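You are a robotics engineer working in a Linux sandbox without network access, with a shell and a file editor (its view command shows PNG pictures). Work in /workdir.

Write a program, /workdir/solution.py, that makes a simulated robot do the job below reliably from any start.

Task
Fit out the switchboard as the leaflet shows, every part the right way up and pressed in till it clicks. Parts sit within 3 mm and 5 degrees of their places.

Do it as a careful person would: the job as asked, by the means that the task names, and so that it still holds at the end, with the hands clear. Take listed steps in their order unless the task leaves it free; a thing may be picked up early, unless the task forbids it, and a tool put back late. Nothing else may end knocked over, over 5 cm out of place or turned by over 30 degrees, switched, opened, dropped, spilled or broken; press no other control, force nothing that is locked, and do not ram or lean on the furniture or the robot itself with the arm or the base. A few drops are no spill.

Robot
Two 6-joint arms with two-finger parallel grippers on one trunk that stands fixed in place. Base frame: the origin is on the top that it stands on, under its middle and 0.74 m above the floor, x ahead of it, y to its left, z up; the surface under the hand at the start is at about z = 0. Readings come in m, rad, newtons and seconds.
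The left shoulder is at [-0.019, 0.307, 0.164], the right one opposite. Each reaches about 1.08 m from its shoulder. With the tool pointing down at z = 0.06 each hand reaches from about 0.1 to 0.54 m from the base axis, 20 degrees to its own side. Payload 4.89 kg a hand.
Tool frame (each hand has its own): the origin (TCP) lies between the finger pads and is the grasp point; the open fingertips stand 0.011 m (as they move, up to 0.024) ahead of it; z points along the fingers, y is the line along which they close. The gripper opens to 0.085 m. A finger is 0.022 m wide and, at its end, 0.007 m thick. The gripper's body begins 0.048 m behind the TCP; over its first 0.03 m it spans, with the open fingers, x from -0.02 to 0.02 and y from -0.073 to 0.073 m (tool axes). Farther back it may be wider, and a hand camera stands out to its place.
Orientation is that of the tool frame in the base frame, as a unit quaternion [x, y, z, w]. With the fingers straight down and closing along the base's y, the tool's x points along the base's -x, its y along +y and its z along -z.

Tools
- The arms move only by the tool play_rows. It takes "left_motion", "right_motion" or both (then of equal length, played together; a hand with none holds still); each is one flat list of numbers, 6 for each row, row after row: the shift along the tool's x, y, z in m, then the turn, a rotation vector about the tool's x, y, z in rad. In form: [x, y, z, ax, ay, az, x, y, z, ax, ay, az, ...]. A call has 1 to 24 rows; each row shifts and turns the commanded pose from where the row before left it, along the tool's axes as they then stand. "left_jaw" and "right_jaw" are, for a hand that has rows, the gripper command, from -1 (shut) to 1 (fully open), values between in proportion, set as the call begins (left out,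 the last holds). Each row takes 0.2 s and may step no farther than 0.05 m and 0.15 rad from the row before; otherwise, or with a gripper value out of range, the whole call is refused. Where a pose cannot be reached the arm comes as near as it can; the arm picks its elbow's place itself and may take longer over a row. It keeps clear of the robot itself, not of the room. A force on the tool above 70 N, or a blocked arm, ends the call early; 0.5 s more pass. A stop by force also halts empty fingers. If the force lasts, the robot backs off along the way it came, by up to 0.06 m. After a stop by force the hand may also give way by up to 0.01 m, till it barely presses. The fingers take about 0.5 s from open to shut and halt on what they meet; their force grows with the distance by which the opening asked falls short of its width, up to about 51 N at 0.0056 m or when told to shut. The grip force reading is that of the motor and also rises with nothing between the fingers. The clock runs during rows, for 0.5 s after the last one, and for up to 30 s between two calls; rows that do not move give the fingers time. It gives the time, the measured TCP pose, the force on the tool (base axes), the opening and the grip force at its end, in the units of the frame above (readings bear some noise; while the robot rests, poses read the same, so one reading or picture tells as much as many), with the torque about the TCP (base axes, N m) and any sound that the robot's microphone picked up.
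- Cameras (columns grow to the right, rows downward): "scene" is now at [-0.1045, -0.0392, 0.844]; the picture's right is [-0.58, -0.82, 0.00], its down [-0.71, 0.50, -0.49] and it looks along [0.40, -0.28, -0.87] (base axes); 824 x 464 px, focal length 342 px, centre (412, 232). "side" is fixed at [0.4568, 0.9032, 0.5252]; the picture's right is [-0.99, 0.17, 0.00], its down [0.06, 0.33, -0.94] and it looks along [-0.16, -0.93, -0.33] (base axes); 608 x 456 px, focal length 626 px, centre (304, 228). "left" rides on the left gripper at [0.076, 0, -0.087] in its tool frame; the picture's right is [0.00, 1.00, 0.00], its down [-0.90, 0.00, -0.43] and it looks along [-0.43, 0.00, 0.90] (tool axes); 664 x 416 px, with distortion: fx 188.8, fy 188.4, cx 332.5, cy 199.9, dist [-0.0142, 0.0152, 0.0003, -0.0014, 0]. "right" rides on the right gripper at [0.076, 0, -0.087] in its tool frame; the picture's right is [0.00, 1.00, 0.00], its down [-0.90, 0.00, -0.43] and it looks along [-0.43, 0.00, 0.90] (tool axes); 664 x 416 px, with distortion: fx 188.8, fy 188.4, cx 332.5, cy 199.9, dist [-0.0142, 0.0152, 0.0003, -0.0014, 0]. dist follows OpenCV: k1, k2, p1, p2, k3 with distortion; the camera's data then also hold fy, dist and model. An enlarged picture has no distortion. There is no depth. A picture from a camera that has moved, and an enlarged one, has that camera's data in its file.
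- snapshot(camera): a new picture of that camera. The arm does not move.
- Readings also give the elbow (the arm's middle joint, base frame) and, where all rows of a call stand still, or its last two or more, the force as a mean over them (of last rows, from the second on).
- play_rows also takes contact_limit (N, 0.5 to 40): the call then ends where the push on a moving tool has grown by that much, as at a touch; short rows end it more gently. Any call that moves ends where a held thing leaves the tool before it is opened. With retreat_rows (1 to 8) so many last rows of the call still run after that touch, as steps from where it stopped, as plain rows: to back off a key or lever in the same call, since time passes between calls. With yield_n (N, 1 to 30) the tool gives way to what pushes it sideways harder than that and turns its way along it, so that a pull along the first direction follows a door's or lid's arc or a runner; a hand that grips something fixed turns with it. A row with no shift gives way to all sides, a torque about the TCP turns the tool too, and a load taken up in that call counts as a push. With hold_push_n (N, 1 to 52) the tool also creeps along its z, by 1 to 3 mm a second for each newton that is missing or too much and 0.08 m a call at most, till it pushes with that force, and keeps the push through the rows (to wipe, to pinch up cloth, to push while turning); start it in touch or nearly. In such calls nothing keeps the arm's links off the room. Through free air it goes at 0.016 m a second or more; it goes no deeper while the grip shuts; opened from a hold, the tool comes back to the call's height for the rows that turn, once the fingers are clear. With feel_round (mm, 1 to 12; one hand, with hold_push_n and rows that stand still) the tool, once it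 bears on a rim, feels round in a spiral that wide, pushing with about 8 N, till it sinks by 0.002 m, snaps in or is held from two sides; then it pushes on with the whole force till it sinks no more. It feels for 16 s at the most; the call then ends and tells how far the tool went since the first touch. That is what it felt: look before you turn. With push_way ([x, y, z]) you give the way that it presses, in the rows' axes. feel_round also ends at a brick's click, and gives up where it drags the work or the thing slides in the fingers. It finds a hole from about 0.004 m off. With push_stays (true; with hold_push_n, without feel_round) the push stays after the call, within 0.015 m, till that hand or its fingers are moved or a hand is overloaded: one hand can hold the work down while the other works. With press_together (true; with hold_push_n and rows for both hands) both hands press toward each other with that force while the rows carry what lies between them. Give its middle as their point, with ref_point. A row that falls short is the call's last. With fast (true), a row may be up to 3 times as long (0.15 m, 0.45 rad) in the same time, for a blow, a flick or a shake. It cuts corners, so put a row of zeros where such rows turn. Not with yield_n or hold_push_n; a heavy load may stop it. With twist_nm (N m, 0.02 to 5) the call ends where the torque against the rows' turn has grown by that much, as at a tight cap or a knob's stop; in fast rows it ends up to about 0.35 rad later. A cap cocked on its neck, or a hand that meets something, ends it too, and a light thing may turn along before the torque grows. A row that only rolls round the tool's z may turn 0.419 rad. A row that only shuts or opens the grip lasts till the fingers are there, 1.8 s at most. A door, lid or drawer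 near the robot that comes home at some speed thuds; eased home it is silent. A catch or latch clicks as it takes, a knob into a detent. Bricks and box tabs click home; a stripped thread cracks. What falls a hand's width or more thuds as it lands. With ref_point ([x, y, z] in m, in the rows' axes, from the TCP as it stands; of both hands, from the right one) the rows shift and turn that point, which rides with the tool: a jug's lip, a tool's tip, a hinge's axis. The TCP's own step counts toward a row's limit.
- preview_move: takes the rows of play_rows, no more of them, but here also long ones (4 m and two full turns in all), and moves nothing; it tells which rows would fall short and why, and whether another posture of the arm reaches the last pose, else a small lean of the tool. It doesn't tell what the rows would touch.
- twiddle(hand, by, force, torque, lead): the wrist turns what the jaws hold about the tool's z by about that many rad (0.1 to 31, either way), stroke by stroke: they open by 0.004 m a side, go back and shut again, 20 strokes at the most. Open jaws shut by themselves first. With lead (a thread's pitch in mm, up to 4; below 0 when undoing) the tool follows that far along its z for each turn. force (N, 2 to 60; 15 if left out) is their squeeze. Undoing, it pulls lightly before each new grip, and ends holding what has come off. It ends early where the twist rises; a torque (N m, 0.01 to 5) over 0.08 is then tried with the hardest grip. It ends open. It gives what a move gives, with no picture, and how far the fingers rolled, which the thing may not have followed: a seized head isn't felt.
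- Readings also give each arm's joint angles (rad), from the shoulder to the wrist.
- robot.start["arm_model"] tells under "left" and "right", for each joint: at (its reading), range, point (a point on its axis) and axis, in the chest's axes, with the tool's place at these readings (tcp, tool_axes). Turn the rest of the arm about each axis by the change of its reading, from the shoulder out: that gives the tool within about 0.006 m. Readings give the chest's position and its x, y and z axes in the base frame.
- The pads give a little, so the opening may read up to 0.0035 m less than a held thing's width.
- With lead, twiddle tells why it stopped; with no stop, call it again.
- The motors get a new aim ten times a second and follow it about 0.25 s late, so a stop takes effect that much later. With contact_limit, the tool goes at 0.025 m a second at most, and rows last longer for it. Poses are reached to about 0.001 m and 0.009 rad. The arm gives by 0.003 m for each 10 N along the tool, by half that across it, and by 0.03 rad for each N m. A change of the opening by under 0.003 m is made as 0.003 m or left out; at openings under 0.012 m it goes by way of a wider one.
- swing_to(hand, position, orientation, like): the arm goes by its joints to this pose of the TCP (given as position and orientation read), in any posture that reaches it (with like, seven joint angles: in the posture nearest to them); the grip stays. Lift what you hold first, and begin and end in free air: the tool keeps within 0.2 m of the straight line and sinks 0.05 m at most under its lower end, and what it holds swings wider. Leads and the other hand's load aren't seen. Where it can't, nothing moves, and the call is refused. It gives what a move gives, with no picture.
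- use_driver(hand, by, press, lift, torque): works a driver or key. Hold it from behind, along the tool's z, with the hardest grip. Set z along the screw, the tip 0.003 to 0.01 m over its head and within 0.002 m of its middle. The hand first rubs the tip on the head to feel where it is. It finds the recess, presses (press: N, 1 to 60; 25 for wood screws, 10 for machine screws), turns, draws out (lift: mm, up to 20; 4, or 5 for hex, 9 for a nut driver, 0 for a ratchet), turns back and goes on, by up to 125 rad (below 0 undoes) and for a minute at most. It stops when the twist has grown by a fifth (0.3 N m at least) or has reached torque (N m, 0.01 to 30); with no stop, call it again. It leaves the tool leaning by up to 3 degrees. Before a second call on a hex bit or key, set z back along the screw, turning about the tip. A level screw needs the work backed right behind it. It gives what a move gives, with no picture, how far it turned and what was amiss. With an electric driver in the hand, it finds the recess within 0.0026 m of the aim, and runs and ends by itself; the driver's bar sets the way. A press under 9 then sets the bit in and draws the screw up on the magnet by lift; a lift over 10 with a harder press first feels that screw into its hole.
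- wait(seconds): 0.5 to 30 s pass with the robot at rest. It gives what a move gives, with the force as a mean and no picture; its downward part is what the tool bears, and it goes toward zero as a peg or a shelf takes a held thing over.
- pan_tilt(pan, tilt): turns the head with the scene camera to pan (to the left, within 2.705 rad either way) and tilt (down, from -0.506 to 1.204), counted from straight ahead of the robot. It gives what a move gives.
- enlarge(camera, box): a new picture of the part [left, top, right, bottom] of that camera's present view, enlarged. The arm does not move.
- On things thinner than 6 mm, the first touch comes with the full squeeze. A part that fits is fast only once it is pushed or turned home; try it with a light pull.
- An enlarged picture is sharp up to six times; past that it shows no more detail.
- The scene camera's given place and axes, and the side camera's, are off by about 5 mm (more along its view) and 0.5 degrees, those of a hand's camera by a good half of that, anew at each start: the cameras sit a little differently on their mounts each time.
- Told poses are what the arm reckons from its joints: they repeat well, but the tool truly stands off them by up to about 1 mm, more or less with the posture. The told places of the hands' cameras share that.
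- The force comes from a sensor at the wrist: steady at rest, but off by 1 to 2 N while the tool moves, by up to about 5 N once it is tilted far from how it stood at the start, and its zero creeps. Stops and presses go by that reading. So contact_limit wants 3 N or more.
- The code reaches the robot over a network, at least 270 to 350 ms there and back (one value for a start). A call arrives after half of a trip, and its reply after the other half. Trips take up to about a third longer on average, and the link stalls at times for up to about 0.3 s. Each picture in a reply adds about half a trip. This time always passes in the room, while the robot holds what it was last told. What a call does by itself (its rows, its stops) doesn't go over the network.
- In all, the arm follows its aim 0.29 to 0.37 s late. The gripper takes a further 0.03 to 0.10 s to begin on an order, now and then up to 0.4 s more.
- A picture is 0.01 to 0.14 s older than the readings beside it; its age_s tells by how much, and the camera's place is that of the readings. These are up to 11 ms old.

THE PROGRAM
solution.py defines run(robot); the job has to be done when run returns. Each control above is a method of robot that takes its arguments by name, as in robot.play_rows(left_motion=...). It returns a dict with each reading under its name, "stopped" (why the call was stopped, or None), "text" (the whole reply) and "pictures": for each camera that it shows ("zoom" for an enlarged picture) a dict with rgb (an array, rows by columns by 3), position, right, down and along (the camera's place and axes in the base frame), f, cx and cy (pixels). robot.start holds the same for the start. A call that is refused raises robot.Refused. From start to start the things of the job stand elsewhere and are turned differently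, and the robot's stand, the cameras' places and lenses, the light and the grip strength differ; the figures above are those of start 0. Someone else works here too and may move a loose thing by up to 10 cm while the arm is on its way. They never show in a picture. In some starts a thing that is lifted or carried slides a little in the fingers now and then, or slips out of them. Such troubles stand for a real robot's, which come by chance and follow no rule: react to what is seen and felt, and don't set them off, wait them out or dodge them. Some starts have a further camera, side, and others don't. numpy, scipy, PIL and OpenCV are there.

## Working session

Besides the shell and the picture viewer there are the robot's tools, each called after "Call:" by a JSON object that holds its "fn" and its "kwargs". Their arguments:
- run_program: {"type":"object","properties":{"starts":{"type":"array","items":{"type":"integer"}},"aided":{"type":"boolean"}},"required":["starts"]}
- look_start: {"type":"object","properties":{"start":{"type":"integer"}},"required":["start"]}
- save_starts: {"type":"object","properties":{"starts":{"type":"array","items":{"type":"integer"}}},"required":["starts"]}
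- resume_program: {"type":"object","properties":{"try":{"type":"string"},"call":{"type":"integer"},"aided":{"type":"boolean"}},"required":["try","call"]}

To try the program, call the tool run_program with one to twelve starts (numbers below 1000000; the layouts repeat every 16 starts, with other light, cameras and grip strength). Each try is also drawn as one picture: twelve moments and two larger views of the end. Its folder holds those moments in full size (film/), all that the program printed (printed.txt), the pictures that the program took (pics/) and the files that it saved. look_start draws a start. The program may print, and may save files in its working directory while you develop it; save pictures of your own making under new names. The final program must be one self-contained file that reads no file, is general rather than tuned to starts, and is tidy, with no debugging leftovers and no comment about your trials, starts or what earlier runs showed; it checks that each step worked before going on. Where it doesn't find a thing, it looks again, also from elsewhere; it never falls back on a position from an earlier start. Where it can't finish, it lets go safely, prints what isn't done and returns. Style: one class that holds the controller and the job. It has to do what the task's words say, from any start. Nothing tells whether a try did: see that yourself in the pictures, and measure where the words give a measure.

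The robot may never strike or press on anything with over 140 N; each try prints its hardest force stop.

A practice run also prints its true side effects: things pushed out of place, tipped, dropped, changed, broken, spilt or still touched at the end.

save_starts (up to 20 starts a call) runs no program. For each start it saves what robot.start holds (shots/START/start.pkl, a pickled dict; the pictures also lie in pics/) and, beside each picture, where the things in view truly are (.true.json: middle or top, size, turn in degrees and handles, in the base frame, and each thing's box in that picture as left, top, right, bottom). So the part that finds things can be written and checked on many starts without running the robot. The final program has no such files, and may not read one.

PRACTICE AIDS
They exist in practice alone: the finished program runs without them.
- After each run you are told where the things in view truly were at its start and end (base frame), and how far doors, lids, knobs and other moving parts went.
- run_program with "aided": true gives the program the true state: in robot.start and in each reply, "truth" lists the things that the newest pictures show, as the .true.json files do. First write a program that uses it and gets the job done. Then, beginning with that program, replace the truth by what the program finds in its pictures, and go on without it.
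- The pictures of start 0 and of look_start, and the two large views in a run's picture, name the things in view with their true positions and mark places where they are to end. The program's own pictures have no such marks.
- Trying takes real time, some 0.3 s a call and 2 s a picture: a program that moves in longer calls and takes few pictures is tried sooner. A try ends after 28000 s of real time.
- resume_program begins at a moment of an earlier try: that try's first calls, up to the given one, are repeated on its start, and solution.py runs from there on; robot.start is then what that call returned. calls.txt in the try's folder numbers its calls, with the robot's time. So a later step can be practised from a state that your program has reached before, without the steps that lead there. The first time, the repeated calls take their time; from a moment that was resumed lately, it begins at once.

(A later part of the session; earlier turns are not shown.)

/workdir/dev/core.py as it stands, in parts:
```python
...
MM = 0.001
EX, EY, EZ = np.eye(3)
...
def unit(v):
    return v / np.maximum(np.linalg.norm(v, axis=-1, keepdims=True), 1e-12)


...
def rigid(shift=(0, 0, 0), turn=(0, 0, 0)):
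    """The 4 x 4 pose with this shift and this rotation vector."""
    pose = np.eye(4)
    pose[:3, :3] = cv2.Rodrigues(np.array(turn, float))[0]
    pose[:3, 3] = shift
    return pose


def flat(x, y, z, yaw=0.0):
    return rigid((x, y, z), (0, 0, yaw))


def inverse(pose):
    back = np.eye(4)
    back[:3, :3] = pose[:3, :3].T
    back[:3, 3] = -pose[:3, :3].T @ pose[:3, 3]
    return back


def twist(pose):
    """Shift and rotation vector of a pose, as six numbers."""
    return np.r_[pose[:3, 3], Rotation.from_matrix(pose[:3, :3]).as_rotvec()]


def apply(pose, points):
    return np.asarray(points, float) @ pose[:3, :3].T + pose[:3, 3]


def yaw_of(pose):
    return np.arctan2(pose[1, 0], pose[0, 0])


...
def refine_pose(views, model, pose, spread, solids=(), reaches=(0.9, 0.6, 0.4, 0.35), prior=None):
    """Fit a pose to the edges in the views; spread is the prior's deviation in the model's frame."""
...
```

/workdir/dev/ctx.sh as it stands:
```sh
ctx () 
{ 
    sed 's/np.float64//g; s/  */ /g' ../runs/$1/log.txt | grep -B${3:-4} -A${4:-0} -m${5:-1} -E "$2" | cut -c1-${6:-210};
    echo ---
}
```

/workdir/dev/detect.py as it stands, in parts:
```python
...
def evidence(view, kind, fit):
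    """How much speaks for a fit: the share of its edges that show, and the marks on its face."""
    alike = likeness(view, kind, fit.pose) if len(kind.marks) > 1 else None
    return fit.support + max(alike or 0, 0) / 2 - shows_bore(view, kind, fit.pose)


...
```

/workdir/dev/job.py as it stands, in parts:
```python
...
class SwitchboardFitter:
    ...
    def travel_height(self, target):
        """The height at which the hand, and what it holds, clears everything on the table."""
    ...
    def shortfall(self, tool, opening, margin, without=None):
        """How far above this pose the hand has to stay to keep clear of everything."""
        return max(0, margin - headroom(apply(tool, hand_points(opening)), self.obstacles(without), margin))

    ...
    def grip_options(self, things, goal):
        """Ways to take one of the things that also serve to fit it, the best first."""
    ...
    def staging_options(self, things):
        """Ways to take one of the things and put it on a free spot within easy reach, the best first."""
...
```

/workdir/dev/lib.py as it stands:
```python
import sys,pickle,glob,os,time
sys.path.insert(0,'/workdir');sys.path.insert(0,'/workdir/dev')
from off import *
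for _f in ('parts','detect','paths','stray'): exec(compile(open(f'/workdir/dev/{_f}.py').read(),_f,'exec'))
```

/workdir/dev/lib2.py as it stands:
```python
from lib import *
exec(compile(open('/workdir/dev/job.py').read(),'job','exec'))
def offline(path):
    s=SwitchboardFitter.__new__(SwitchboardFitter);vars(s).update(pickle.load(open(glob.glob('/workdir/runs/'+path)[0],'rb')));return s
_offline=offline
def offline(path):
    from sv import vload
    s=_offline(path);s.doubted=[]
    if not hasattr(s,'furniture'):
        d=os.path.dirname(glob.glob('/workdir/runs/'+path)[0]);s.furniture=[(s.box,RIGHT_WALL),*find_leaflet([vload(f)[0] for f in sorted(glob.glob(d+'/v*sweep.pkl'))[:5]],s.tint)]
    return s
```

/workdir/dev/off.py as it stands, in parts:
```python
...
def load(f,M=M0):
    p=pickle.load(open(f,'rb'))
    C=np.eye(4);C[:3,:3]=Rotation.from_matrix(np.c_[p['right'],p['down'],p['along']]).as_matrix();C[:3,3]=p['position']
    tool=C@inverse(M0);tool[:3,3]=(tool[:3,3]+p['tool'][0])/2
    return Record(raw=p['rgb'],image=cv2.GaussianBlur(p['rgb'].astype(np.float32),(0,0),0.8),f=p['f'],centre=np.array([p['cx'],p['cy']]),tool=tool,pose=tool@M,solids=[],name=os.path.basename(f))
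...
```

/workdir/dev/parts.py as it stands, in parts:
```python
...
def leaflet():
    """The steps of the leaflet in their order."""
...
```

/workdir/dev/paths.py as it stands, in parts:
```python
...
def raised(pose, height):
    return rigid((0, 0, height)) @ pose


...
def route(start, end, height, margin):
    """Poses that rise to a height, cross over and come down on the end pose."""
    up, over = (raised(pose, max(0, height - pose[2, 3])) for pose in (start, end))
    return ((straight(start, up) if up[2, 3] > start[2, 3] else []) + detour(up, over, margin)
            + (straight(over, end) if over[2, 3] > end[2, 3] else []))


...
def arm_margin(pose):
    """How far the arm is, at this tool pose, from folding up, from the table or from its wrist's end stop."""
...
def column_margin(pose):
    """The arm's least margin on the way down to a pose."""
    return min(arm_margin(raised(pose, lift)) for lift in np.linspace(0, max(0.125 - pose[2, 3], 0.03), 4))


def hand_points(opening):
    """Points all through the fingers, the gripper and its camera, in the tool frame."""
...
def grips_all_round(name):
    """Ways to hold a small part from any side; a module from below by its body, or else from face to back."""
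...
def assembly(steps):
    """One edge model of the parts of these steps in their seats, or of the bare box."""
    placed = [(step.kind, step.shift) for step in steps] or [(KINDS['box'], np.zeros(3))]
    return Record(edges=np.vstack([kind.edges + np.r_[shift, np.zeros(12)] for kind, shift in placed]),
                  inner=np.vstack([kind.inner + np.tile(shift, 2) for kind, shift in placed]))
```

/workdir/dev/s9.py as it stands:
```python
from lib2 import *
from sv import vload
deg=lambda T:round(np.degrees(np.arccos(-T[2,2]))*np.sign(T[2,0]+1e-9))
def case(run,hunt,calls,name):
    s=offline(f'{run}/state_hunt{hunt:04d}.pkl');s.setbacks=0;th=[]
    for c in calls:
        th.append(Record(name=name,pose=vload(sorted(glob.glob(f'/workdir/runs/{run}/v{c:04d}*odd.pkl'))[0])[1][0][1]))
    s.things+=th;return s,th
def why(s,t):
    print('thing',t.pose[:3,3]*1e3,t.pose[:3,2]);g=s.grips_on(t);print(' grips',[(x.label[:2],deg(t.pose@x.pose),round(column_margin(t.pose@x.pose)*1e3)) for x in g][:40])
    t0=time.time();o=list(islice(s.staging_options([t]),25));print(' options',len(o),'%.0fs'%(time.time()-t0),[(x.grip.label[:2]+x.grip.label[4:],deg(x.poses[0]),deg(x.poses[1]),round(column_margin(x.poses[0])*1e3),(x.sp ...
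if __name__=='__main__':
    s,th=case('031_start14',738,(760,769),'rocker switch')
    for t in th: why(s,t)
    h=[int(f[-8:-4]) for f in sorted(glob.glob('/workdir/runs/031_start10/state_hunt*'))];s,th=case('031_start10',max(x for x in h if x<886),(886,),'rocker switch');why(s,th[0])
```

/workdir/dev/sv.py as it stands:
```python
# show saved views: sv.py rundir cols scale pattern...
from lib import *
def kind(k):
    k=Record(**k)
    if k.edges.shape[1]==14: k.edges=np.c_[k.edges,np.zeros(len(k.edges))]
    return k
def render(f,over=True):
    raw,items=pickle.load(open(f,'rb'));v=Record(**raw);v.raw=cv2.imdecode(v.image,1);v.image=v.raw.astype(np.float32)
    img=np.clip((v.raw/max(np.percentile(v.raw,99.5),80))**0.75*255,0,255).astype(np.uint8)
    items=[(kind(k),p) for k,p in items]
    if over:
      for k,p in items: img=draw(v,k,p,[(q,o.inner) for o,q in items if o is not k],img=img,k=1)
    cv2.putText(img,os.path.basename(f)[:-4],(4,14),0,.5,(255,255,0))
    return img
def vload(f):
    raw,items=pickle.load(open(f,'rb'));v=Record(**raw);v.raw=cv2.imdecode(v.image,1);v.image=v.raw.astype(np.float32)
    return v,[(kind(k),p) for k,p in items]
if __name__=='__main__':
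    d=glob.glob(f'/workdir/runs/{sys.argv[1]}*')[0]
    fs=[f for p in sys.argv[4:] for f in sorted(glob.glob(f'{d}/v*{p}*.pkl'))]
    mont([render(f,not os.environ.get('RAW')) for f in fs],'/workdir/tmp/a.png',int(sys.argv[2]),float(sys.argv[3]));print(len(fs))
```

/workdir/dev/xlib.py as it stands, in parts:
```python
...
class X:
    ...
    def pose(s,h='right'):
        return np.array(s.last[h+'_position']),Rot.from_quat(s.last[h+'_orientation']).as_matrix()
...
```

```bash
cd /workdir/dev; cat > l2.py <<'E'
from lib2 import *
from sv import vload
def starts(step,goal):
    out=[raised(goal,h) for h in np.arange(MM,step.catch+8*MM,3*MM)]
    if step.kind.family=='plate':
        out+=[goal@rigid((0,0,lift/2+MM),way*lift*axis/span) for lift in (5*MM,10*MM) for way in (1,-1) for axis,span in zip((EY,EX),step.kind.size)]
    return out
steps=leaflet()
for run in ('032_start6','032_start2','028_start24','028_start25','032_start3'):
    d='/workdir/runs/'+run
    f=sorted(glob.glob(d+'/v*loose.pkl'))[0];v,it=vload(f)
    st=pickle.load(open(sorted(glob.glob(d+'/state_*.pkl'))[0],'rb'));box=st['box'];step=steps[0];goal=box@rigid(step.shift)
    board=[(box,assembly([]).inner)]
    t=time.time()
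    fits=[refine_pose([v],step.kind,s,[1.5*MM]*2+[3*MM]+[0.03]*3,board,(2,1.5,1,.7,.5)) for s in starts(step,goal)]
    fit=max(fits,key=lambda fit: fit.support-(fit.pose-goal)[2,3]/0.2)
    print(run,np.array([f.support for f in fits]),twist(inverse(goal)@fit.pose)*1e3,evidence(v,step.kind,fit),time.time()-t)
E
python3 l2.py; . ./ctx.sh; sed 's/np.float64//g; s/  */ /g' ../runs/032_start2/log.txt | sed -n '/== 0/,/== 1/p' | sed -n '/inserted/,$p' | cut -c1-200 | head -50
```

```text
032_start6 [0.48 0.43 0.48 0.28 0.27 0.27 0.22 0.44 0.38 0.4  0.83 0.44 0.38 0.47 0.83] [  0.77  -1.83   5.56 -71.1    1.69   0.77] 0.8672861940703973 0.4911332130432129
032_start2 [0.52 0.88 0.51 0.32 0.38 0.27 0.26 0.61 0.48 0.88 0.87 0.47 0.5  0.53 0.87] [  0.47  -1.83   6.13 -67.87   1.68  -2.88] 0.9245914858480385 0.4313366413116455
028_start24 [0.82 0.82 0.54 0.53 0.4  0.26 0.19 0.83 0.53 0.78 0.82 0.57 0.53 0.8  0.82] [  0.55  -0.73   5.21 -67.82   0.61  -2.01] 0.828537048371333 0.45214104652404785
028_start25 [0.85 0.85 0.55 0.56 0.42 0.42 0.23 0.85 0.85 0.85 0.85 0.55 0.53 0.82 0.85] [  0.18  -0.67   5.37 -68.79  -0.05  -3.3 ] 0.8563388590982233 0.411928653717041
032_start3 [0.85 0.85 0.37 0.36 0.26 0.22 0.13 0.85 0.51 0.85 0.85 0.37 0.51 0.38 0.85] [ 0.4  -0.08  1.43 -0.44  0.43  0.24] 0.901334625854222 0.510770320892334
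[52 92] inserted 1.5 gap 1.5
[53 95] play 1 {'right_jaw': -0.3442352941176471} miss [ 0.06 -0.22 -1.92 2.1 11.22 0.89] F [0.7, 0.0, 0.3] open 0.0283 
[54 96] play 1 {} miss [ 0.67 0.17 -0.51 2.08 -2.78 0.88] F [-0.1, -0.3, -0.5] open 0.0283 
[56 97] play 2 {'right_jaw': 1.0} miss [ 0.77 -0.02 -0.11 2. 4. 4.32] F [0.3, -0.6, 0.1] open 0.0851 
[57 97] anchor [-0.56 -0. 0.08] [-0.83 0.26 0.27] 0.45 57
[57 97] loose [ 0.48 -1.82 6.1 -67.54 1.64 -2.76] [0.52 0.86 0.51 0.31 0.37 0.26 0.26] 0.9
[59 101] play 2 {'right_jaw': -0.3442352941176471} miss [-0.39 0.63 -0.19 2. 4. 1.5 ] F [0.3, 0.1, -0.5] open 0.0279 
[60 102] play 1 {'contact_limit': 6} miss [-0.29 0.23 -0.99 0. 4. 1.5 ] F [-0.2, 0.7, -0.2] open 0.0279 
[61 104] play 1 {'right_jaw': -1.0} miss [-0.19 0.23 -0.79 2.01 6. 1.5 ] F [0.0, 0.1, 0.3] open 0.0236 
[61 104] TROUBLE it did not go home
[61 104] == 0 grid frame
[62 105] play 1 {} miss [-0.09 0.23 -0.69 2.01 6. 1.5 ] F [0.0, 0.2, -0.7] open 0.0236 
[63 106] play 1 {} miss [-0.49 0.33 -0.52 2. 2. 1.5 ] F [-0.4, 0.8, -1.7] open 0.0236 
[64 107] play 1 {} miss [-0.39 0.33 -0.32 2. 2. 1.5 ] F [-0.6, 1.0, -1.8] open 0.0236 
[65 111] play 2 {'contact_limit': 6} miss [-1.37 0.36 0.48 2. 2. 4.32] F [-1.0, 0.2, -0.7] open 0.0236 
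[66 111] doubt 0.44
[67 113] play 1 {} miss [ 0.33 0.05 -0.5 2. 4. 4.32] F [0.0, -0.4, -1.4] open 0.0236 
[69 114] play 1 {} miss [0.19 0.26 0.05 2. 2. 4.32] F [0.5, -0.1, -1.3] open 0.0236 
[70 114] held [ -0.07 0.05 -0.98 -65.74 2.31 1.29] 0.94 1250
[71 117] play 1 {} miss [-0.15 0.4 0.45 -0.2 3.77 3.03] F [0.2, -1.1, -1.4] open 0.0236 
[72 121] play 2 {'contact_limit': 6} miss [ 0.12 0.12 0.03 -0.2 5.76 3.03] F [0.7, -0.3, -0.7] open 0.0236 
[73 121] held [ -0.07 0.06 -0.96 -65.15 2.47 1.22] 0.93 625
[74 122] play 1 {} miss [-0.63 0.91 0.44 -0.36 5.17 3.1 ] F [0.7, -0.4, -0.6] open 0.0236 
[75 126] play 2 {'contact_limit': 6} miss [-0.76 0.21 0.35 -0.36 3.17 3.1 ] F [0.5, 0.5, -0.9] open 0.0236 
[76 127] play 1 {} miss [-0.68 0.31 0.07 -0.36 5.17 3.1 ] F [0.4, 0.6, -1.2] open 0.0236 
[77 127] held [ -0.06 0.02 -0.94 -65.52 2.46 1.09] 0.93 625
[77 127] anchor [ 0.69 -0.01 -0.17] [-0.14 0.25 0.1 ] 0.71 98
[77 127] at [-70.11 13.18 25.06 -5.59 0.81 -2.09]
[78 129] play 2 {} miss [ 0.74 0.95 -0.03 -0.36 3.17 3.1 ] F [-0.1, 0.0, -1.1] open 0.0236 
[79 133] play 12 {'contact_limit': 6} miss [-0.39 0.35 -0.41 -2.36 -0.89 3.18] F [-0.5, -0.4, -0.2] open 0.0236 stopped in row 12 (right hand): the force on the tool changed by as much as was asked; t
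[79 133] TEXT stopped in row 12 (right hand): the force on the tool changed by as much as was asked; the commanded pose now lies on the row's line, as far along as the tool got | 
[79 133] inserted 1.94 gap 1.5
[80 134] play 1 {'right_jaw': -0.3442352941176471} miss [ 0.01 0. 0.1 -0.36 1.11 3.11] F [-0.2, -0.5, -0.1] open 0.0276 
[81 136] play 1 {} miss [ 0.2 0.1 -0.02 -0.36 -0.89 3.11] F [0.4, 0.4, 0.2] open 0.0276 
[83 137] play 2 {'right_jaw': 1.0} miss [ 0.54 -0.03 0.41 0. -4. 4.32] F [-0.2, 0.0, -0.3] open 0.0851 
[84 137] anchor [-0.26 -0. 0.04] [-0.4 0.25 0.14] 0.98 57
[84 137] loose [-0.06 0.21 1.61 -0.38 2.07 -1.69] [0.85 0.85 0.42 0.31 0.27 0.25 0.19] 0.9
[86 140] play 4 {'right_jaw': -1.0} miss [ 0.17 0.38 -0.5 -0.64 -0.27 4.27] F [0.0, -0.4, -0.5] open 0.0 
[87 142] play 1 {'contact_limit': 15} miss [-0.1 0.68 -0.27 1.34 1.71 4.55] F [0.2, -0.2, 0.5] open 0.0 
[88 144] play 4 {} miss [ 0.33 0.68 -1.4 1.34 1.71 4.55] F [-1.0, -0.5, 3.3] open 0.0 
[89 146] play 4 {} miss [ 1.15 0.48 -5.01 1.34 1.71 4.55] F [-5.3, 0.7, 17.0] open 0.0 
[90 148] play 4 {} miss [ 1.55 0.38 -8.7 1.34 3.69 4.55] F [-7.8, 1.7, 27.0] open 0.0 
[91 150] play 4 {} miss [ 2.06 -0.02 -12.47 1.34 -2.25 4.55] F [-7.4, 3.4, 38.7] open 0.0 
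[92 152] play 4 {} miss [ 3.12 0.18 -15.25 1.34 -0.27 4.55] F [-10.0, 4.8, 48.6] open 0.0 heard: snap
[92 152] pressed 5.13 [-10.0, 4.8, 48.6] True
[93 153] play 1 {} miss [-0.11 -0. -0.34 1.34 1.71 4.55] F [0.5, -0.6, 1.6] open 0.0 
[94 154] play 1 {} miss [-0.01 0.5 0.41 1.34 -2.25 4.55] F [0.1, 0.2, -0.7] open 0.0 
[94 154] SAVED 01
[94 154] == 1 pilot lamp
```

```bash
cd /workdir/dev; . ./ctx.sh; sed 's/np.float64//g; s/  */ /g' ../runs/032_start8/log.txt | grep -E 'DROP|TROUBLE|loose|pressed|==' | tail -62 | head -24| cut -c1-170; echo; echo START2; sed 's/np.float64//g; s/  */ /g' ../runs/032_start2/log.txt | grep -E 'DROP|TROUBLE|odd|staging|stock|preview' | cut -c1-150 | head -70
```

```text
[937 1314] pressed -3.91 [-0.1, 0.9, 0.4] False
[942 1318] loose [ 0.46 0.03 3.5 -3.14 -14.58 3.15] [0.61 0.67 0.54 0.5 0.55 0.55 0.57 0.57] 0.67
[948 1328] pressed -0.88 [0.4, 1.2, 0.6] False
[953 1332] loose [ 0.54 0.24 3.73 6.15 -15.42 1.75] [0.38 0.68 0.59 0.59 0.5 0.57 0.54 0.44] 0.68
[959 1342] pressed -0.67 [-0.4, 1.3, 0.2] False
[961 1344] TROUBLE it did not snap in
[961 1344] == 11 rocker switch
[967 1350] loose [ 0.58 -0.14 2.95 -4.22 -19.47 4.57] [0.72 0.73 0.69 0.51 0.53 0.56 0.53 0.57] 0.72
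[973 1360] pressed -0.53 [-0.4, 1.1, 0.5] False
[978 1364] loose [ 0.4 0.06 3.77 1.63 -12.58 5.59] [0.7 0.7 0.48 0.6 0.56 0.53 0.53 0.46] 0.7
[984 1374] pressed -0.25 [-0.1, 1.1, 0.6] False
[989 1378] loose [ 0.18 0.42 4.49 -7.43 -4.64 1.52] [0.64 0.69 0.71 0.57 0.58 0.59 0.6 0.57] 0.71
[996 1389] pressed -3.96 [-0.6, 1.2, 0.0] False
[1001 1394] loose [ 0.21 -0.78 2.46 11.83 -5.14 -0.66] [0.7 0.66 0.57 0.53 0.58 0.52 0.52 0.49] 0.7
[1007 1404] pressed -1.57 [0.1, 1.7, 0.8] False
[1012 1408] loose [ 0.43 1.4 3.86 -12.95 -13.03 1.93] [0.54 0.66 0.68 0.54 0.62 0.56 0.56 0.48] 0.68
[1019 1419] pressed -4.0 [-0.1, 1.1, 0.8] False
[1024 1424] loose [ 0.44 0.05 3.34 3.48 -11.97 2.85] [0.69 0.68 0.6 0.62 0.56 0.55 0.55 0.52] 0.69
[1030 1434] pressed -0.79 [-0.1, 1.1, 0.6] False
[1032 1436] TROUBLE it did not snap in
[1032 1436] == 11 rocker switch
[1038 1441] loose [ 0.35 1.3 4.39 -12.37 -12.25 3.29] [0.53 0.67 0.69 0.45 0.59 0.59 0.6 0.55] 0.69
[1044 1452] pressed -0.1764957931602723 [-0.3, 1.4, 0.2] False
[1049 1455] loose [ 0.54 0.29 3.58 6.38 -16.68 2.26] [0.6 0.71 0.71 0.63 0.52 0.59 0.62 0.42] 0.71

START2
[29 40] stock 20 []
[61 104] TROUBLE it did not go home
[96 154] staging [ 340. -150. 0.] [0. 0. 1.]
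[309 487] TROUBLE the fingers did not close on it
[324 506] stock 11 ['blue knob']
[339 530] stock 12 []
[350 557] DROP power switch [ 162.75 -744.56 88.19]
[352 561] TROUBLE dropped on purpose
[367 579] stock 10 ['power switch', 'blue knob']
[382 603] stock 11 ['power switch']
[391 628] odd [ 235. -830. 15.] 0.38 power switch [ 225.71 -822.92 32.25] [ 0.05 -0.05 -1. ] 0.84 453
[393 628] staging [ 380.01 -116.9 10.88] [-0. 1. 0.]
[418 676] stock 10 ['power switch', 'blue knob']
[433 701] stock 11 ['power switch']
[442 729] odd [ 335. -525. 15.] 0.35 power switch [ 324.91 -524.56 7.71] [-0.06 1. -0.08] 0.26 -72
[451 748] odd [ 300. -525. 15.] 0.35 power switch [ 279.44 -513.81 -25.98] [ 0.11 -0.52 0.85] 0.32 -27
[460 766] odd [375. -90. 15.] 0.35 power switch [ 379.42 -117.57 9.69] [0. 1. 0.05] 0.87 415
[462 766] staging [ 380. -100. 0.] [0. 0. 1.]
[486 809] stock 12 []
[552 920] DROP rocker switch [206.1 -54.65 88.08]
[554 923] TROUBLE dropped on purpose
[573 947] stock 9 ['rocker switch']
[585 969] stock 9 ['rocker switch']
[594 998] odd [ 340. -525. 15.] 0.36 rocker switch [ 323.65 -521.06 1.69] [-0.06 0.94 0.33] 0.25 -89
[603 1017] odd [ 285. -525. 15.] 0.35 rocker switch [ 292.55 -512.82 -20.06] [-0.08 -0.59 0.81] 0.3 -43
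[612 1036] odd [ 250. -525. 15.] 0.34 rocker switch [ 239.49 -509.91 2.77] [ 0.05 -0.34 -0.94] 0.36 6
[621 1058] odd [ 310. -270. 15.] 0.33 rocker switch [ 324.77 -275.45 -20.99] [0.08 0.23 0.97] 0.29 -54
[630 1076] odd [ 210. -525. 15.] 0.32 rocker switch [ 220.45 -509.24 -16.06] [ 0.01 -0.71 0.7 ] 0.29 -54
[639 1095] odd [ 395. -110. 15.] 0.32 rocker switch [ 419.48 -113.64 9.85] [-1. 0.04 0.05] 0.89 350
[641 1095] staging [ 380. -100. 0.] [0. 0. 1.]
[669 1145] stock 10 []
[828 1380] TROUBLE the hand was stopped
[843 1395] stock 4 ['blue knob']
[858 1416] stock 5 []
[918 1512] DROP blue knob [ 341.9 -156.76 88.34]
[920 1516] TROUBLE dropped on purpose
[935 1534] stock 4 []
[1002 1630] DROP phone adaptor [ 324.92 -415.03 111.04]
[1004 1634] TROUBLE dropped on purpose
[1022 1654] stock 1 ['phone adaptor']
[1034 1671] stock 1 ['phone adaptor']
[1043 1692] odd [ 340. -530. 15.] 0.41 phone adaptor [ 318.46 -520.69 0.1 ] [ 1. 0.03 -0.02] 0.34 -5
[1052 1709] odd [ 305. -530. 15.] 0.4 phone adaptor [ 307.56 -525.98 -3.04] [ 1. 0.02 -0.05] 0.28 -37
[1061 1729] odd [ 455. -375. 15.] 0.38 phone adaptor [ 458.84 -375.6 18.38] [-0.07 1. -0.01] 0.84 211
[1061 1729] TROUBLE it lies out of reach
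[1079 1754] stock 1 ['phone adaptor']
[1091 1771] stock 1 ['phone adaptor']
[1100 1791] odd [ 340. -530. 15.] 0.37 phone adaptor [ 318.86 -519.03 -2.3 ] [ 1. -0.03 -0.08] 0.41 31
[1109 1813] odd [ 455. -375. 15.] 0.36 phone adaptor [ 459.04 -375.67 18.36] [-0.07 1. -0.01] 0.83 203
[1109 1813] TROUBLE it lies out of reach
[1127 1838] stock 1 ['phone adaptor']
[1139 1856] stock 1 ['phone adaptor']
[1148 1876] odd [ 285. -530. 15.] 0.44 phone adaptor [ 279.27 -528.63 -6.03] [-1. 0.01 -0.01] 0.25 -46
[1157 1894] odd [ 325. -530. 15.] 0.41 phone adaptor [ 319.11 -520.99 -0.46] [0.97 0.03 0.23] 0.35 -2
[1166 1912] odd [ 250. -530. 15.] 0.4 phone adaptor [ 250.94 -526.77 -6.19] [-1. 0.03 -0. ] 0.26 -47
[1175 1930] odd [ 210. -530. 15.] 0.38 phone adaptor [ 227.57 -525.17 3.81] [-0.94 -0.13 0.31] 0.28 -33
[1184 1949] odd [ 455. -375. 15.] 0.34 phone adaptor [ 459.05 -375.4 17.92] [-0.07 1. -0.01] 0.82 201
[1184 1949] TROUBLE it lies out of reach
[1202 1974] stock 1 ['phone adaptor']
[1214 1991] stock 1 ['phone adaptor']
[1223 2011] odd [ 340. -530. 15.] 0.4 phone adaptor [ 349.19 -514.07 12.38] [ 0.04 -0.28 -0.96] 0.4 14
[1232 2031] odd [ 215. -530. 15.] 0.38 phone adaptor [ 228.61 -525.48 8.8 ] [-0.94 -0.18 0.3 ] 0.27 -40
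[1241 2049] odd [ 305. -530. 15.] 0.38 phone adaptor [ 307.15 -528.22 13.68] [1. 0.05 0.01] 0.28 -32
[1250 2069] odd [ 455. -375. 15.] 0.37 phone adaptor [ 459. -375.52 18.38] [-0.07 1. -0.02] 0.83 204
[1250 2069] TROUBLE it lies out of reach
[1268 2094] stock 1 ['phone adaptor']
[1280 2112] stock 1 ['phone adaptor']
[1289 2134] odd [ 455. -375. 15.] 0.41 phone adaptor [ 458.95 -375.36 17.82] [-0.07 1. 0.01] 0.84 210
[1289 2134] TROUBLE it lies out of reach
[1307 2158] stock 1 ['phone adaptor']
```

```bash
cd /workdir/dev; ls ../runs/032_start2/ | grep -E 'state_hunt' | tr '\n' ' '; python3 sv.py 032_start2 3 0.8 1061; cat > s10.py <<'E'
from s9 import *
s,th=case('032_start2',1034,(1061,),'phone adaptor')
print(s.furniture[1][0][:3,3],yaw_of(s.furniture[1][0]),s.furniture[1][1]*1e3)
why(s,th[0]);print(th[0].pose)
t=th[0]
for grip in grips_all_round(t.name):
    g=t.pose@grip.pose
    if g[2,2]<-0.35 and abs(g[2,1])<.65: print(grip.label,deg(g),g[:3,0].round(1),round(s.shortfall(g,grip.opening,2.1*MM,t)*1e3,1),end=' | ')
E
python3 s10.py
```

```text
state_hunt0382.pkl state_hunt0433.pkl state_hunt0585.pkl state_hunt1034.pkl state_hunt1091.pkl state_hunt1139.pkl state_hunt1214.pkl state_hunt1280.pkl state_hunt1319.pkl state_hunt1394.pkl state_hunt1442.pkl state_hunt1499.pkl state_hunt1547.pkl state_hunt1595.pkl 3
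[ 0.49 -0.37  0.  ] 0.0253117848187685 [[  -5.  -218.     0.   295.   218.    40. ]
 [  17.  -218.    40.   317.   218.   104. ]
 [  50.  -218.   100.   350.   218.   200. ]
 [  88.5 -218.   170.   388.5  218.   312. ]]
thing [ 458.84 -375.6    18.38] [-0.07  1.   -0.01]
 grips []
 options 0 0s []
[[ 0.01  1.   -0.07  0.46]
 [ 0.01  0.07  1.   -0.38]
 [ 1.   -0.01 -0.01  0.02]
 [ 0.    0.    0.    1.  ]]
(0, -160, np.float64(0.0), np.float64(0.0)) -69 [ 0.  -0.4 -0.9] 97.8 | (0, -152, np.float64(0.0), np.float64(0.0)) -61 [ 0.  -0.5 -0.9] 85.3 | (0, -144, np.float64(0.0), np.float64(0.0)) -53 [ 0.  -0.6 -0.8] 72.9 | (0, -136, np.float64(0.0), np.float64(0.0)) -45 [ 0.  -0.7 -0.7] 65.7 | (0, -128, np.float64(0.0), np.float64(0.0)) -37 [ 0.  -0.8 -0.6] 59.6 | (0, -120, np.float64(0.0), np.float64(0.0)) -29 [ 0.1 -0.9 -0.5] 44.1 | (0, -112, np.float64(0.0), np.float64(0.0)) -21 [ 0.1 -0.9 -0.4] 38.5 | (0, -104, np.float64(0.0), np.float64(0.0)) -13 [ 0.1 -1.  -0.2] 25.6 | (0, -96, np.float64(0.0), np.float64(0.0)) -5 [ 0.1 -1.  -0.1] 21.2 | (0, -88, np.float64(0.0), np.float64(0.0)) 3 [ 0.1 -1.   0. ] 20.2 | (0, -80, np.float64(0.0), np.float64(0.0)) 11 [ 0.1 -1.   0.2] 24.1 | (0, -72, np.float64(0.0), np.float64(0.0)) 19 [ 0.1 -0.9  0.3] 29.3 | (0, -64, np.float64(0.0), np.float64(0.0)) 27 [ 0.1 -0.9  0.5] 35.6 | (0, -56, np.float64(0.0), np.float64(0.0)) 35 [ 0.1 -0.8  0.6] 43.0 | (0, -48, np.float64(0.0), np.float64(0.0)) 43 [ 0.1 -0.7  0.7] 51.3 | (0, -40, np.float64(0.0), np.float64(0.0)) 51 [ 0.1 -0.6  0.8] 60.4 | (0, -32, np.float64(0.0), np.float64(0.0)) 59 [ 0.  -0.5  0.9] 70.0 | (0, -24, np.float64(0.0), np.float64(0.0)) 67 [ 0.  -0.4  0.9] 79.9 | (180, 24, np.float64(0.0), np.float64(0.0)) -67 [-0.   0.4 -0.9] 79.9 | (180, 32, np.float64(0.0), np.float64(0.0)) -59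 [-0.   0.5 -0.9] 70.0 | (180, 40, np.float64(0.0), np.float64(0.0)) -51 [-0.1  0.6 -0.8] 60.4 | (180, 48, np.float64(0.0), np.float64(0.0)) -43 [-0.1  0.7 -0.7] 51.3 | (180, 56, np.float64(0.0), np.float64(0.0)) -35 [-0.1  0.8 -0.6] 43.0 | (180, 64, np.float64(0.0), np.float64(0.0)) -27 [-0.1  0.9 -0.5] 35.6 | (180, 72, np.float64(0.0), np.float64(0.0)) -19 [-0.1  0.9 -0.3] 29.3 | (180, 80, np.float64(0.0), np.float64(0.0)) -11 [-0.1  1.  -0.2] 24.1 | (180, 88, np.float64(0.0), np.float64(0.0)) -3 [-0.1  1.  -0. ] 20.2 | (180, 96, np.float64(0.0), np.float64(0.0)) 5 [-0.1  1.   0.1] 21.2 | (180, 104, np.float64(0.0), np.float64(0.0)) 13 [-0.1  1.   0.2] 25.6 | (180, 112, np.float64(0.0), np.float64(0.0)) 21 [-0.1  0.9  0.4] 38.5 | (180, 120, np.float64(0.0), np.float64(0.0)) 29 [-0.1  0.9  0.5] 44.1 | (180, 128, np.float64(0.0), np.float64(0.0)) 37 [-0.   0.8  0.6] 59.6 | (180, 136, np.float64(0.0), np.float64(0.0)) 45 [-0.   0.7  0.7] 65.7 | (180, 144, np.float64(0.0), np.float64(0.0)) 53 [-0.   0.6  0.8] 72.9 | (180, 152, np.float64(0.0), np.float64(0.0)) 61 [-0.   0.5  0.9] 85.3 | (180, 160, np.float64(0.0), np.float64(0.0)) 69 [-0.   0.4  0.9] 97.8 | 
```

View /workdir/tmp/a.png

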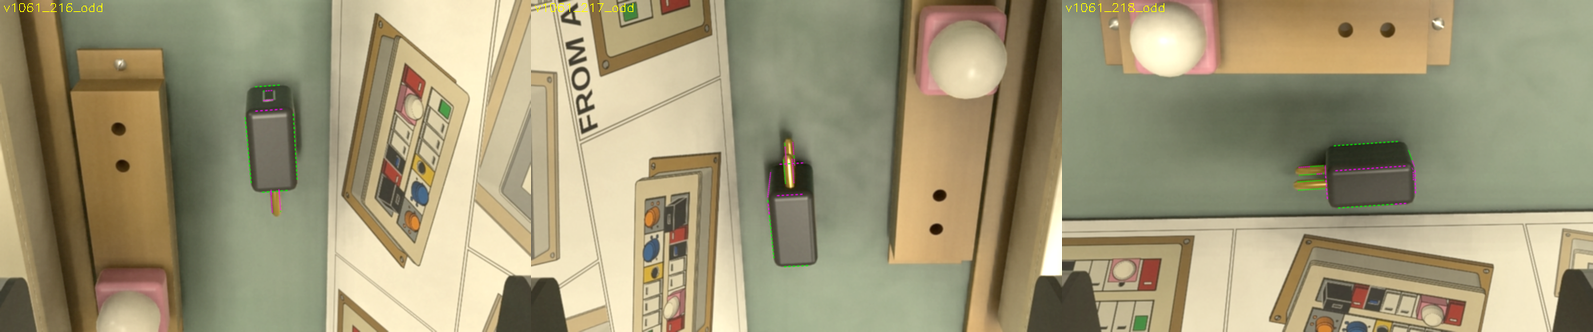

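```bash
cd /workdir/dev; . ./ctx.sh; ctx 032_start2 'did not close' 8 3 1 200; ctx 032_start2 'hand was stopped' 9 3 1 260; ctx 032_start3 'hand was stopped' 7 3 1 260; ctx 032_start13 'fell short' 7 3 1 260
```

```text
[302 477] play 1 {} miss [ 0.18 0. -0.26 3.88 -2.25 0.86] F [-0.2, 0.2, -1.3] open 0.016 
[302 477] SAVED 08
[302 477] == 8 power switch
[304 477] grip (180, -8, (3.115), (0.0))
[306 482] play 13 {'right_jaw': 0.2705882352941176} miss [ 0.31 0.79 -0.48 0.1 2.15 1.87] F [-0.4, -0.4, 0.5] open 0.054 
[307 482] pick power switch [-0.03 -0.25 -0.64 0. 0. -8.7 ] 0.95 [1.38 0.51]
[308 485] play 2 {'contact_limit': 8} miss [ 0.4 0.06 -0.43 2.11 2.26 -1.31] F [0.4, -0.8, -0.6] open 0.054 
[309 487] play 1 {'right_jaw': -1.0} miss [ 0.3 0.05 -0.42 -0.57 -0.69 -1.12] F [0.4, -1.0, -0.7] open 0.0 
[309 487] TROUBLE the fingers did not close on it
[309 487] == 8 power switch
[310 488] play 1 {} miss [ 0.3 0.05 -0.42 2.25 -0.56 -1.32] F [0.7, -0.8, -0.6] open 0.0 
[311 490] play 1 {'right_jaw': -0.5294117647058824} miss [ 0.3 0.05 -0.42 2.25 -0.56 -1.32] F [0.4, -0.8, -0.4] open 0.0199 
---
[820 1368] SAVED 15
[820 1368] == 15 cover plate
[822 1368] grip (0, 8, (22.37), (0.0))
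[824 1374] play 14 {'right_jaw': -0.45882352941176474} miss [-0.13 0.87 0.83 1.16 -0.45 1.46] F [-0.6, 0.1, -0.4] open 0.0228 
[825 1374] pick cover plate [ 1.13 -0.69 -0.53 -0. 0. 0.88] 0.82 [1.26]
[826 1377] play 2 {'contact_limit': 8} miss [-0.67 -0.24 -0.08 0.94 -0.54 3.84] F [0.1, 0.0, 0.6] open 0.0228 
[827 1378] play 1 {'right_jaw': -1.0} miss [-0.63 -0.34 -0.28 1.04 -0.44 2.34] F [0.1, -0.3, 2.0] open 0.0131 
[828 1380] play 2 {} miss [-0.56 -0.23 -0.17 0.85 -0.43 5.15] F [-0.8, -0.3, -0.6] open 0.0 stopped in row 2 (right hand): the held thing left the tool; the commanded pose is now the measured one
[828 1380] TEXT stopped in row 2 (right hand): the held thing left the tool; the commanded pose is now the measured one | 
[828 1380] TROUBLE the hand was stopped
[828 1380] == 15 cover plate
[829 1381] play 1 {} miss [-0.04 0. 0.3 0. 0. 0. ] F [-0.8, -0.3, -0.4] open 0.0 
[830 1382] play 1 {'right_jaw': -0.5294117647058824} miss [-0.03 0. 0.2 0. 0. 0. ] F [-0.8, -0.6, -0.3] open 0.0199 
---
[599 1064] play 1 {} miss [ 0.16 0.2 0.15 2.14 -0.27 -2.28] F [0.1, 0.0, -0.5] open 0.0 
[599 1064] SAVED 11
[599 1064] == 11 rocker switch
[601 1064] staging [ 300. -200. 0.] [0. 0. 1.]
[601 1064] grip (0, 40, (3.115), (0.0), 0, 10)
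[603 1071] play 15 {'right_jaw': 0.364705882352941} miss [ 16.45 -11.24 -22.4 -0.85 -8.48 40.38] F [-0.2, -0.4, -0.1] open 0.058 stops so far: 1 | stopped in row 15 (right hand): the arm was blocked (arm near the robot's body); the commanded pose is now the me
[603 1071] TEXT stopped in row 15 (right hand): the arm was blocked (arm near the robot's body); the commanded pose is now the measured one | 
[603 1071] TROUBLE the hand was stopped on its way
[603 1071] == 11 rocker switch
[604 1072] play 1 {} miss [ 0.05 -0.12 -0.06 -1.73 -0.67 1.04] F [-0.1, -0.1, -0.1] open 0.058 stops so far: 1
[605 1073] play 1 {'right_jaw': 0.45882352941176463} miss [ 0.05 -0.12 -0.06 -1.73 -0.67 1.04] F [-0.2, -0.2, -0.3] open 0.0619 stops so far: 1
---
[133 112] preview 0.07 14 right hand would fall short: row 13, 14 (row 13: the arm would meet the robot's body; short by 0.019 m and 0.0 rad; another posture of the arm reaches the last pose)
[135 112] staging [ 300. -150. 0.] [0. 0. 1.]
[135 112] grip (270, 40, (0.0), (0.0), -24, -20)
[137 143] play 10 {'right_jaw': 0.13811764705882346} miss [-0.45 0.49 -0.15 -3.11 -1.26 -0.87] F [-1.2, 0.8, 0.1] open 0.0484 
[138 143] pick pilot lamp [ 0.05 -0.85 -0.46 -0. 0. 3.68] 0.92 [1.31 0.67]
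[139 145] play 2 {'contact_limit': 8} miss [ 30.48 16.29 -32.35 -1.87 -2.54 3.04] F [-1.0, 1.2, -0.5] open 0.0484 
[139 145] TEXT | 
[139 145] TROUBLE the hand fell short
[139 145] == 1 pilot lamp
[140 146] play 1 {} miss [-0.07 0.02 -0.06 0. 0. 0. ] F [-1.1, 1.2, -0.1] open 0.0484 
[141 148] play 1 {'right_jaw': 0.2329411764705882} miss [-0.07 0.02 -0.06 0. 0. 0. ] F [-1.0, 1.0, -0.4] open 0.0524 
---
```

```bash
cd /workdir/runs/032_start3; ls | grep -v '^v0\|^v1\|state_' ; tail -5 printed.txt; sed -n '600,606p' calls.txt | cut -c1-300; cd ../../dev; . ./ctx.sh; ctx 032_start3 'hand was stopped' 1 22 1 200; grep -l "blocked" ../runs/02[89]*/log.txt ../runs/03*/log.txt
```

```text
calls.txt
film
film.png
log.txt
pics
printed.txt
solution.py
bell push: dropped on purpose.
fan regulator: dropped on purpose.
rocker switch: the hand was stopped on its way.
orange knob: dropped on purpose.
phone adaptor: dropped on purpose.
600 1065.9 s preview_move
601 1066.2 s preview_move
602 1066.6 s preview_move
603 1070.6 s play_rows
604 1071.9 s play_rows
605 1073.3 s play_rows
606 1074.5 s play_rows
[603 1071] TEXT stopped in row 15 (right hand): the arm was blocked (arm near the robot's body); the commanded pose is now the measured one | 
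[603 1071] TROUBLE the hand was stopped on its way
[603 1071] == 11 rocker switch
[604 1072] play 1 {} miss [ 0.05 -0.12 -0.06 -1.73 -0.67 1.04] F [-0.1, -0.1, -0.1] open 0.058 stops so far: 1
[605 1073] play 1 {'right_jaw': 0.45882352941176463} miss [ 0.05 -0.12 -0.06 -1.73 -0.67 1.04] F [-0.2, -0.2, -0.3] open 0.0619 stops so far: 1
[606 1074] play 1 {} miss [ 0.03 -0.34 -0.2 -1.73 -0.67 1.04] F [-0.2, -0.2, 0.4] open 0.0619 stops so far: 1
[607 1074] preview 0.02 3 right hand would fall short: row 2, 3 (row 2: the arm would meet the robot's body; short by 0.022 m and 0.0 rad; no clear posture reaches the last pose from here)
[608 1074] preview 0.04 3 right hand would fall short: row 2, 3 (row 2: the arm would meet the robot's body; short by 0.022 m and 0.0 rad; no clear posture reaches the last pose from here)
[609 1074] preview 0.07 3 right hand would fall short: row 2, 3 (row 2: the arm would meet the robot's body; short by 0.022 m and 0.0 rad; no clear posture reaches the last pose from here)
[611 1074] staging [ 300. -200. 0.] [0. 0. 1.]
[611 1074] grip (90, -24, (0.0), (0.0), 12, -20)
[613 1082] play 17 {'right_jaw': 0.025176470588235134} miss [-0.16 0.43 -0.32 -2.74 0.06 -0.76] F [0.6, -1.0, 0.3] open 0.044 stops so far: 1
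[614 1082] pick rocker switch [ 0.54 -0.58 -0.12 -0. -0. -6.26] 0.86 [1.34 0.46]
[615 1086] play 2 {'contact_limit': 8} miss [-0.05 -0.26 0.04 -0.87 -1.09 2.88] F [0.4, -0.8, 0.7] open 0.044 stops so far: 1
[616 1088] play 1 {'right_jaw': -1.0} miss [-0.07 -0.05 -0.46 -1.26 -1.5 2.75] F [0.7, -0.4, 2.0] open 0.0235 stops so far: 1
[617 1089] play 2 {} miss [ 0.25 -0.41 0.42 -1.01 0.82 3.27] F [-0.2, -0.2, -0.2] open 0.0235 stops so far: 1
[619 1093] play 11 {} miss [-0.25 -0.82 0.03 5.1 -1.18 1.53] F [0.3, -0.6, 0.1] open 0.0235 stops so far: 1
[620 1094] play 1 {} miss [-0.45 -0.58 0.22 3.19 -1.32 1.94] F [0.4, -0.5, 0.1] open 0.0235 stops so far: 1
[621 1098] play 13 {'contact_limit': 4} miss [-2.45 1.14 -3.79 3.05 0.6 2.32] F [0.7, -0.8, 1.0] open 0.0235 stops so far: 1 | stopped in row 13 (right hand): the force on the tool changed by as much 
[621 1098] TEXT stopped in row 13 (right hand): the force on the tool changed by as much as was asked; the commanded pose now lies on the row's line, as far along as the tool got | 
[622 1099] play 1 {'right_jaw': -0.276} miss [-0.09 -0.02 0.04 3.05 0.6 2.32] F [0.4, -0.5, 0.4] open 0.0308 stops so far: 1
[623 1100] play 1 {} miss [-0.5 -0.06 -0.18 2.65 0.98 0.4 ] F [-0.1, -0.5, -0.2] open 0.0308 stops so far: 1
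[625 1100] grip (270, 16, (0.0), (0.0))
[627 1108] play 24 {'right_jaw': -0.27600000000000013} miss [-0.63 0.96 -0.21 -1.71 -0.8 1.98] F [0.0, 0.0, 0.2] open 0.0308 stops so far: 1
---
../runs/029_start19/log.txt
../runs/030_start4/log.txt
../runs/032_start3/log.txt
```

```bash
cd /workdir/dev; . ./ctx.sh; ctx 029_start19 'blocked' 3 2 1 300; ctx 030_start4 'blocked' 2 1 1 300; grep -E 'found rocker' ../runs/032_start3/log.txt | head -5; cat > p11.py <<'E'
from lib2 import *
s=offline('032_start3/state_11.pkl');s.setbacks=0
step=s.steps[11];goal=s.box@rigid(step.shift)
th=[t for t in s.things if t.name==step.name]
for t in th: print(t.pose[:3,3]*1e3)
print(len(s.grip_options(th,goal)))
for o in islice(s.staging_options(th),12):
    g=o.poses[0];across=o.thing.pose[:3,:3]@o.grip.across
    pre=rigid(0.05*unit(EZ-across[2]*across))@g
    way=route(s.aim,pre,s.travel_height(pre),0.02)
    print(o.grip.label[:2],o.grip.label[4:],round(column_margin(g)*1e3,1),np.array([arm_margin(p) for p in way[-6:]])*1e3, np.array([p[2,3] for p in way[-3:]]))
E
python3 p11.py
```

```text
[272 501] == 11 rocker switch
[273 501] staging
[273 501] grip (0, 40, (3.115), (0.0), 12, 0)
[275 507] play 16 {'right_jaw': 0.3835294117647057} miss [ 14.94 -7.11 -19.1 2.72 -5.52 29.78] F [1.2, 1.5, -1.1] open 0.0588 stops so far: 1 | stopped in row 16 (right hand): the arm was blocked (arm near the robot's body); the commanded pose is now the measured one
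[275 507] TEXT stopped in row 16 (right hand): the arm was blocked (arm near the robot's body); the commanded pose is now the measured one | 
[275 507] TROUBLE the hand was stopped on its way
---
[331 493] play 21 {'right_jaw': 0.25035294117647044} miss [ 1.97 0.64 -0.51 -1.11 -3.99 1.22] F [0.8, 0.4, -0.2] open 0.0532 hardest press of base, trunk or arm so far: 67 N
[332 493] pick white socket [0.57 0.45 0.34 0. 0. 0.22] 1.0 [1.47 0.4 0.49 0.39]
[333 495] play 2 {'contact_limit': 8} miss [ 16.02 1.45 -42.52 0.71 -1.92 1.69] F [1.2, 0.2, 0.8] open 0.0532 hardest press of base, trunk or arm so far: 83 N | stops so far: 1 | stopped in row 1 (right hand): the arm was blocked (upper arm on something outside); the commanded pose is now the measur
[333 495] TEXT stopped in row 1 (right hand): the arm was blocked (upper arm on something outside); the commanded pose is now the measured one | 
---
[29 41] found rocker switch [ 173.7  -121.94    0.03] -103 0.67
[29 41] found rocker switch [ 142.7  -323.49    0.01] -89 0.66
[29 41] found rocker switch [  98.28 -171.44    0.04] -66 0.66
[29 41] found rocker switch [ 174.64 -740.72    0.03] -70 0.65
[29 41] found rocker switch [ 202.28 -615.3    -0.01] -52 0.53
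[ 143.05 -323.31    0.02]
0
(0, 40) (0, 10) 7.7 [40.76 34.88 24.04 24.84  7.65  7.65] [0.12 0.12 0.09]
(270, 32) (24, 20) 18.7 [100.28  76.78  57.8   38.65  25.37  25.37] [0.12 0.12 0.09]
(90, -24) (12, -20) 12.8 [33.46 28.68 24.5  20.9  17.14 13.01] [0.12 0.12 0.09]
(0, 40) (-24, 20) 17.0 [57.19 47.31 40.8  29.04 19.66 19.66] [0.12 0.12 0.09]
(0, 48) (-12, 20) 15.0 [54.44 47.34 34.06 23.36 15.03 15.03] [0.12 0.12 0.09]
(0, 40) (-12, 20) 11.8 [41.81 35.9  32.21 21.85 13.53 13.53] [0.12 0.12 0.09]
(0, 48) (-24, 20) 21.2 [66.56 54.68 40.73 29.66 21.16 21.16] [0.12 0.12 0.09]
(270, 32) (12, 20) 9.4 [104.49  80.63  58.93  35.82  19.97  19.35] [0.12 0.12 0.09]
(0, 48) (0, 20) 8.8 [39.95 37.17 25.76 21.28  8.81  8.81] [0.12 0.12 0.08]
(90, -24) (24, -20) 10.0 [35.76 31.84 28.43 25.5  10.02 10.02] [0.12 0.12 0.09]
(0, 40) (0, 20) 5.9 [30.4  26.05 23.36 20.53  7.38  7.38] [0.12 0.12 0.09]
(0, 48) (12, 0) 3.7 [38.86 27.62 23.01 20.01  3.72  3.72] [0.11 0.11 0.09]
```

```bash
cd /workdir/dev; sed 's/np.float64//g; s/  */ /g' ../runs/032_start11/log.txt | sed -n '/DROP blue/,$p' | grep -E 'DROP|TROUBLE|odd|staging|stock|preview|pick|found blue|grip' | cut -c1-170 | head -48
```

```text
[702 1092] DROP blue knob [ 355.45 -286.29 88.99]
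[704 1095] TROUBLE dropped on purpose
[719 1112] found blue knob [ 408.32 -239.91 -0. ] -90 0.33
[719 1112] stock 4 []
[721 1112] grip (270, 0, (0.0), (0.0))
[724 1119] pick blue knob [1.82 2.51 3.13 0. 0. 0. ] 0.28 [0.28]
[724 1119] TROUBLE it no longer lies where it was seen
[742 1139] found blue knob [ 408.53 -244. -0. ] -90 0.3
[742 1139] stock 4 []
[744 1139] grip (315, 0, (0.0), (0.0))
[747 1147] pick blue knob [-3.79 1.29 2.52 0. -0. 0. ] 0.3 [0.3]
[747 1147] TROUBLE it no longer lies where it was seen
[762 1164] stock 3 ['blue knob']
[777 1183] stock 3 ['blue knob']
[786 1201] odd [ 340. -530. 15.] 0.43 blue knob [ 345.4 -527.89 2.38] [0.99 0.02 0.17] 0.41 26
[795 1220] odd [ 305. -530. 15.] 0.42 blue knob [ 327.73 -541.63 8.31] [ 0.03 0.99 -0.13] 0.27 -36
[804 1237] odd [ 265. -530. 15.] 0.38 blue knob [ 279.53 -525.58 9.22] [-0. -1. -0.06] 0.29 -24
[813 1256] odd [ 405. -240. 15.] 0.36 blue knob [ 415.56 -242.27 13.06] [-0.99 0.04 0.11] 0.8 187
[815 1256] staging [ 385.67 -194.35 13.85] [-0.71 -0.71 0. ]
[815 1256] grip (180, 88, (0.0), (0.0), 0, 0)
[839 1292] found blue knob [ 381.9 -199.19 -0. ] -90 0.28
[839 1292] stock 4 []
[841 1292] grip (270, 8, (0.0), (0.0))
[844 1300] pick blue knob [-1.14 1.94 1.76 0. 0. -0. ] 0.26 [0.26]
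[844 1300] TROUBLE it no longer lies where it was seen
[862 1320] found blue knob [ 383.2 -199.23 -0. ] -90 0.26
[862 1320] stock 4 []
[864 1320] grip (180, 8, (0.0), (0.0))
[867 1328] pick blue knob [ 3.25 -0.43 -2.22 -0. 0. -0. ] 0.25 [0.25]
[867 1328] TROUBLE it no longer lies where it was seen
[882 1347] stock 3 ['blue knob']
[897 1367] stock 3 ['blue knob']
[906 1385] odd [ 300. -530. 15.] 0.41 blue knob [ 277.72 -524.71 3.12] [ 0. -0.99 -0.11] 0.31 -16
[915 1402] odd [ 335. -530. 15.] 0.41 blue knob [ 378.09 -509.33 -28.12] [-1. 0. 0.01] 0.39 16
[924 1420] odd [ 260. -530. 15.] 0.37 blue knob [ 265.95 -526.29 11.18] [-0. -1. 0.02] 0.3 -21
[933 1437] odd [ 380. -200. 15.] 0.37 blue knob [ 387.26 -193.01 13.03] [-0.69 -0.71 0.11] 0.85 225
[935 1437] staging [ 372. -199.98 13.85] [ 1. -0. 0.]
[935 1437] grip (0, -72, (0.0), (0.0), 0, 0)
[960 1482] stock 3 ['blue knob']
[975 1502] stock 3 ['blue knob']
[977 1511] TROUBLE the hand fell short
[992 1530] stock 3 ['blue knob']
[1007 1549] stock 3 ['blue knob']
[1016 1568] odd [ 375. -200. 15.] 0.4 blue knob [ 371.03 -200.38 13.09] [0.99 0.01 0.14] 0.83 212
[1018 1568] staging [ 385.67 -194.35 13.85] [-0.71 -0.71 0. ]
[1018 1568] grip (180, 88, (0.0), (0.0), 0, 0)
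[1042 1608] stock 3 ['blue knob']
[1057 1628] stock 3 ['blue knob']
```

```bash
cd /workdir/dev; python3 sv.py 032_start11 3 0.7 0813 0724 0933; cat > s11.py <<'E'
from s9 import *
s,th=case('032_start11',777,(813,),'blue knob')
t=th[0];print(t.pose)
for grip in grips_all_round(t.name):
    g=t.pose@grip.pose
    if g[2,2]<-0.35 and abs(g[2,1])<.65:
        lift=s.shortfall(g,grip.opening,2.1*MM,t)
        up=flat(.34,-.2,0)@grip.pose
        if lift<7*MM: print(grip.label[:2],'lean now',deg(g),'lift',round(lift*1e3,1),'upright lean',deg(up),'low',round(apply(up,hand_points(grip.opening))[:,2].min()*1e3,1))
E
python3 s11.py
```

```text
7
[[ 0.11  0.04 -0.99  0.42]
 [-0.    1.    0.04 -0.24]
 [ 0.99  0.    0.11  0.01]
 [ 0.    0.    0.    1.  ]]
(0, -72) lean now 12 lift 0.0 upright lean -72 low -57.8
(0, -64) lean now 20 lift 0.0 upright lean -64 low -40.4
(0, -56) lean now 28 lift 0.8 upright lean -56 low -21.9
(180, 56) lean now -28 lift 0.8 upright lean 56 low -2.9
(180, 64) lean now -20 lift 0.0 upright lean 64 low -3.3
(180, 72) lean now -12 lift 0.0 upright lean 72 low -5.4
(180, 80) lean now -4 lift 0.0 upright lean 80 low -17.5
(180, 88) lean now 4 lift 0.0 upright lean 88 low -29.2
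```

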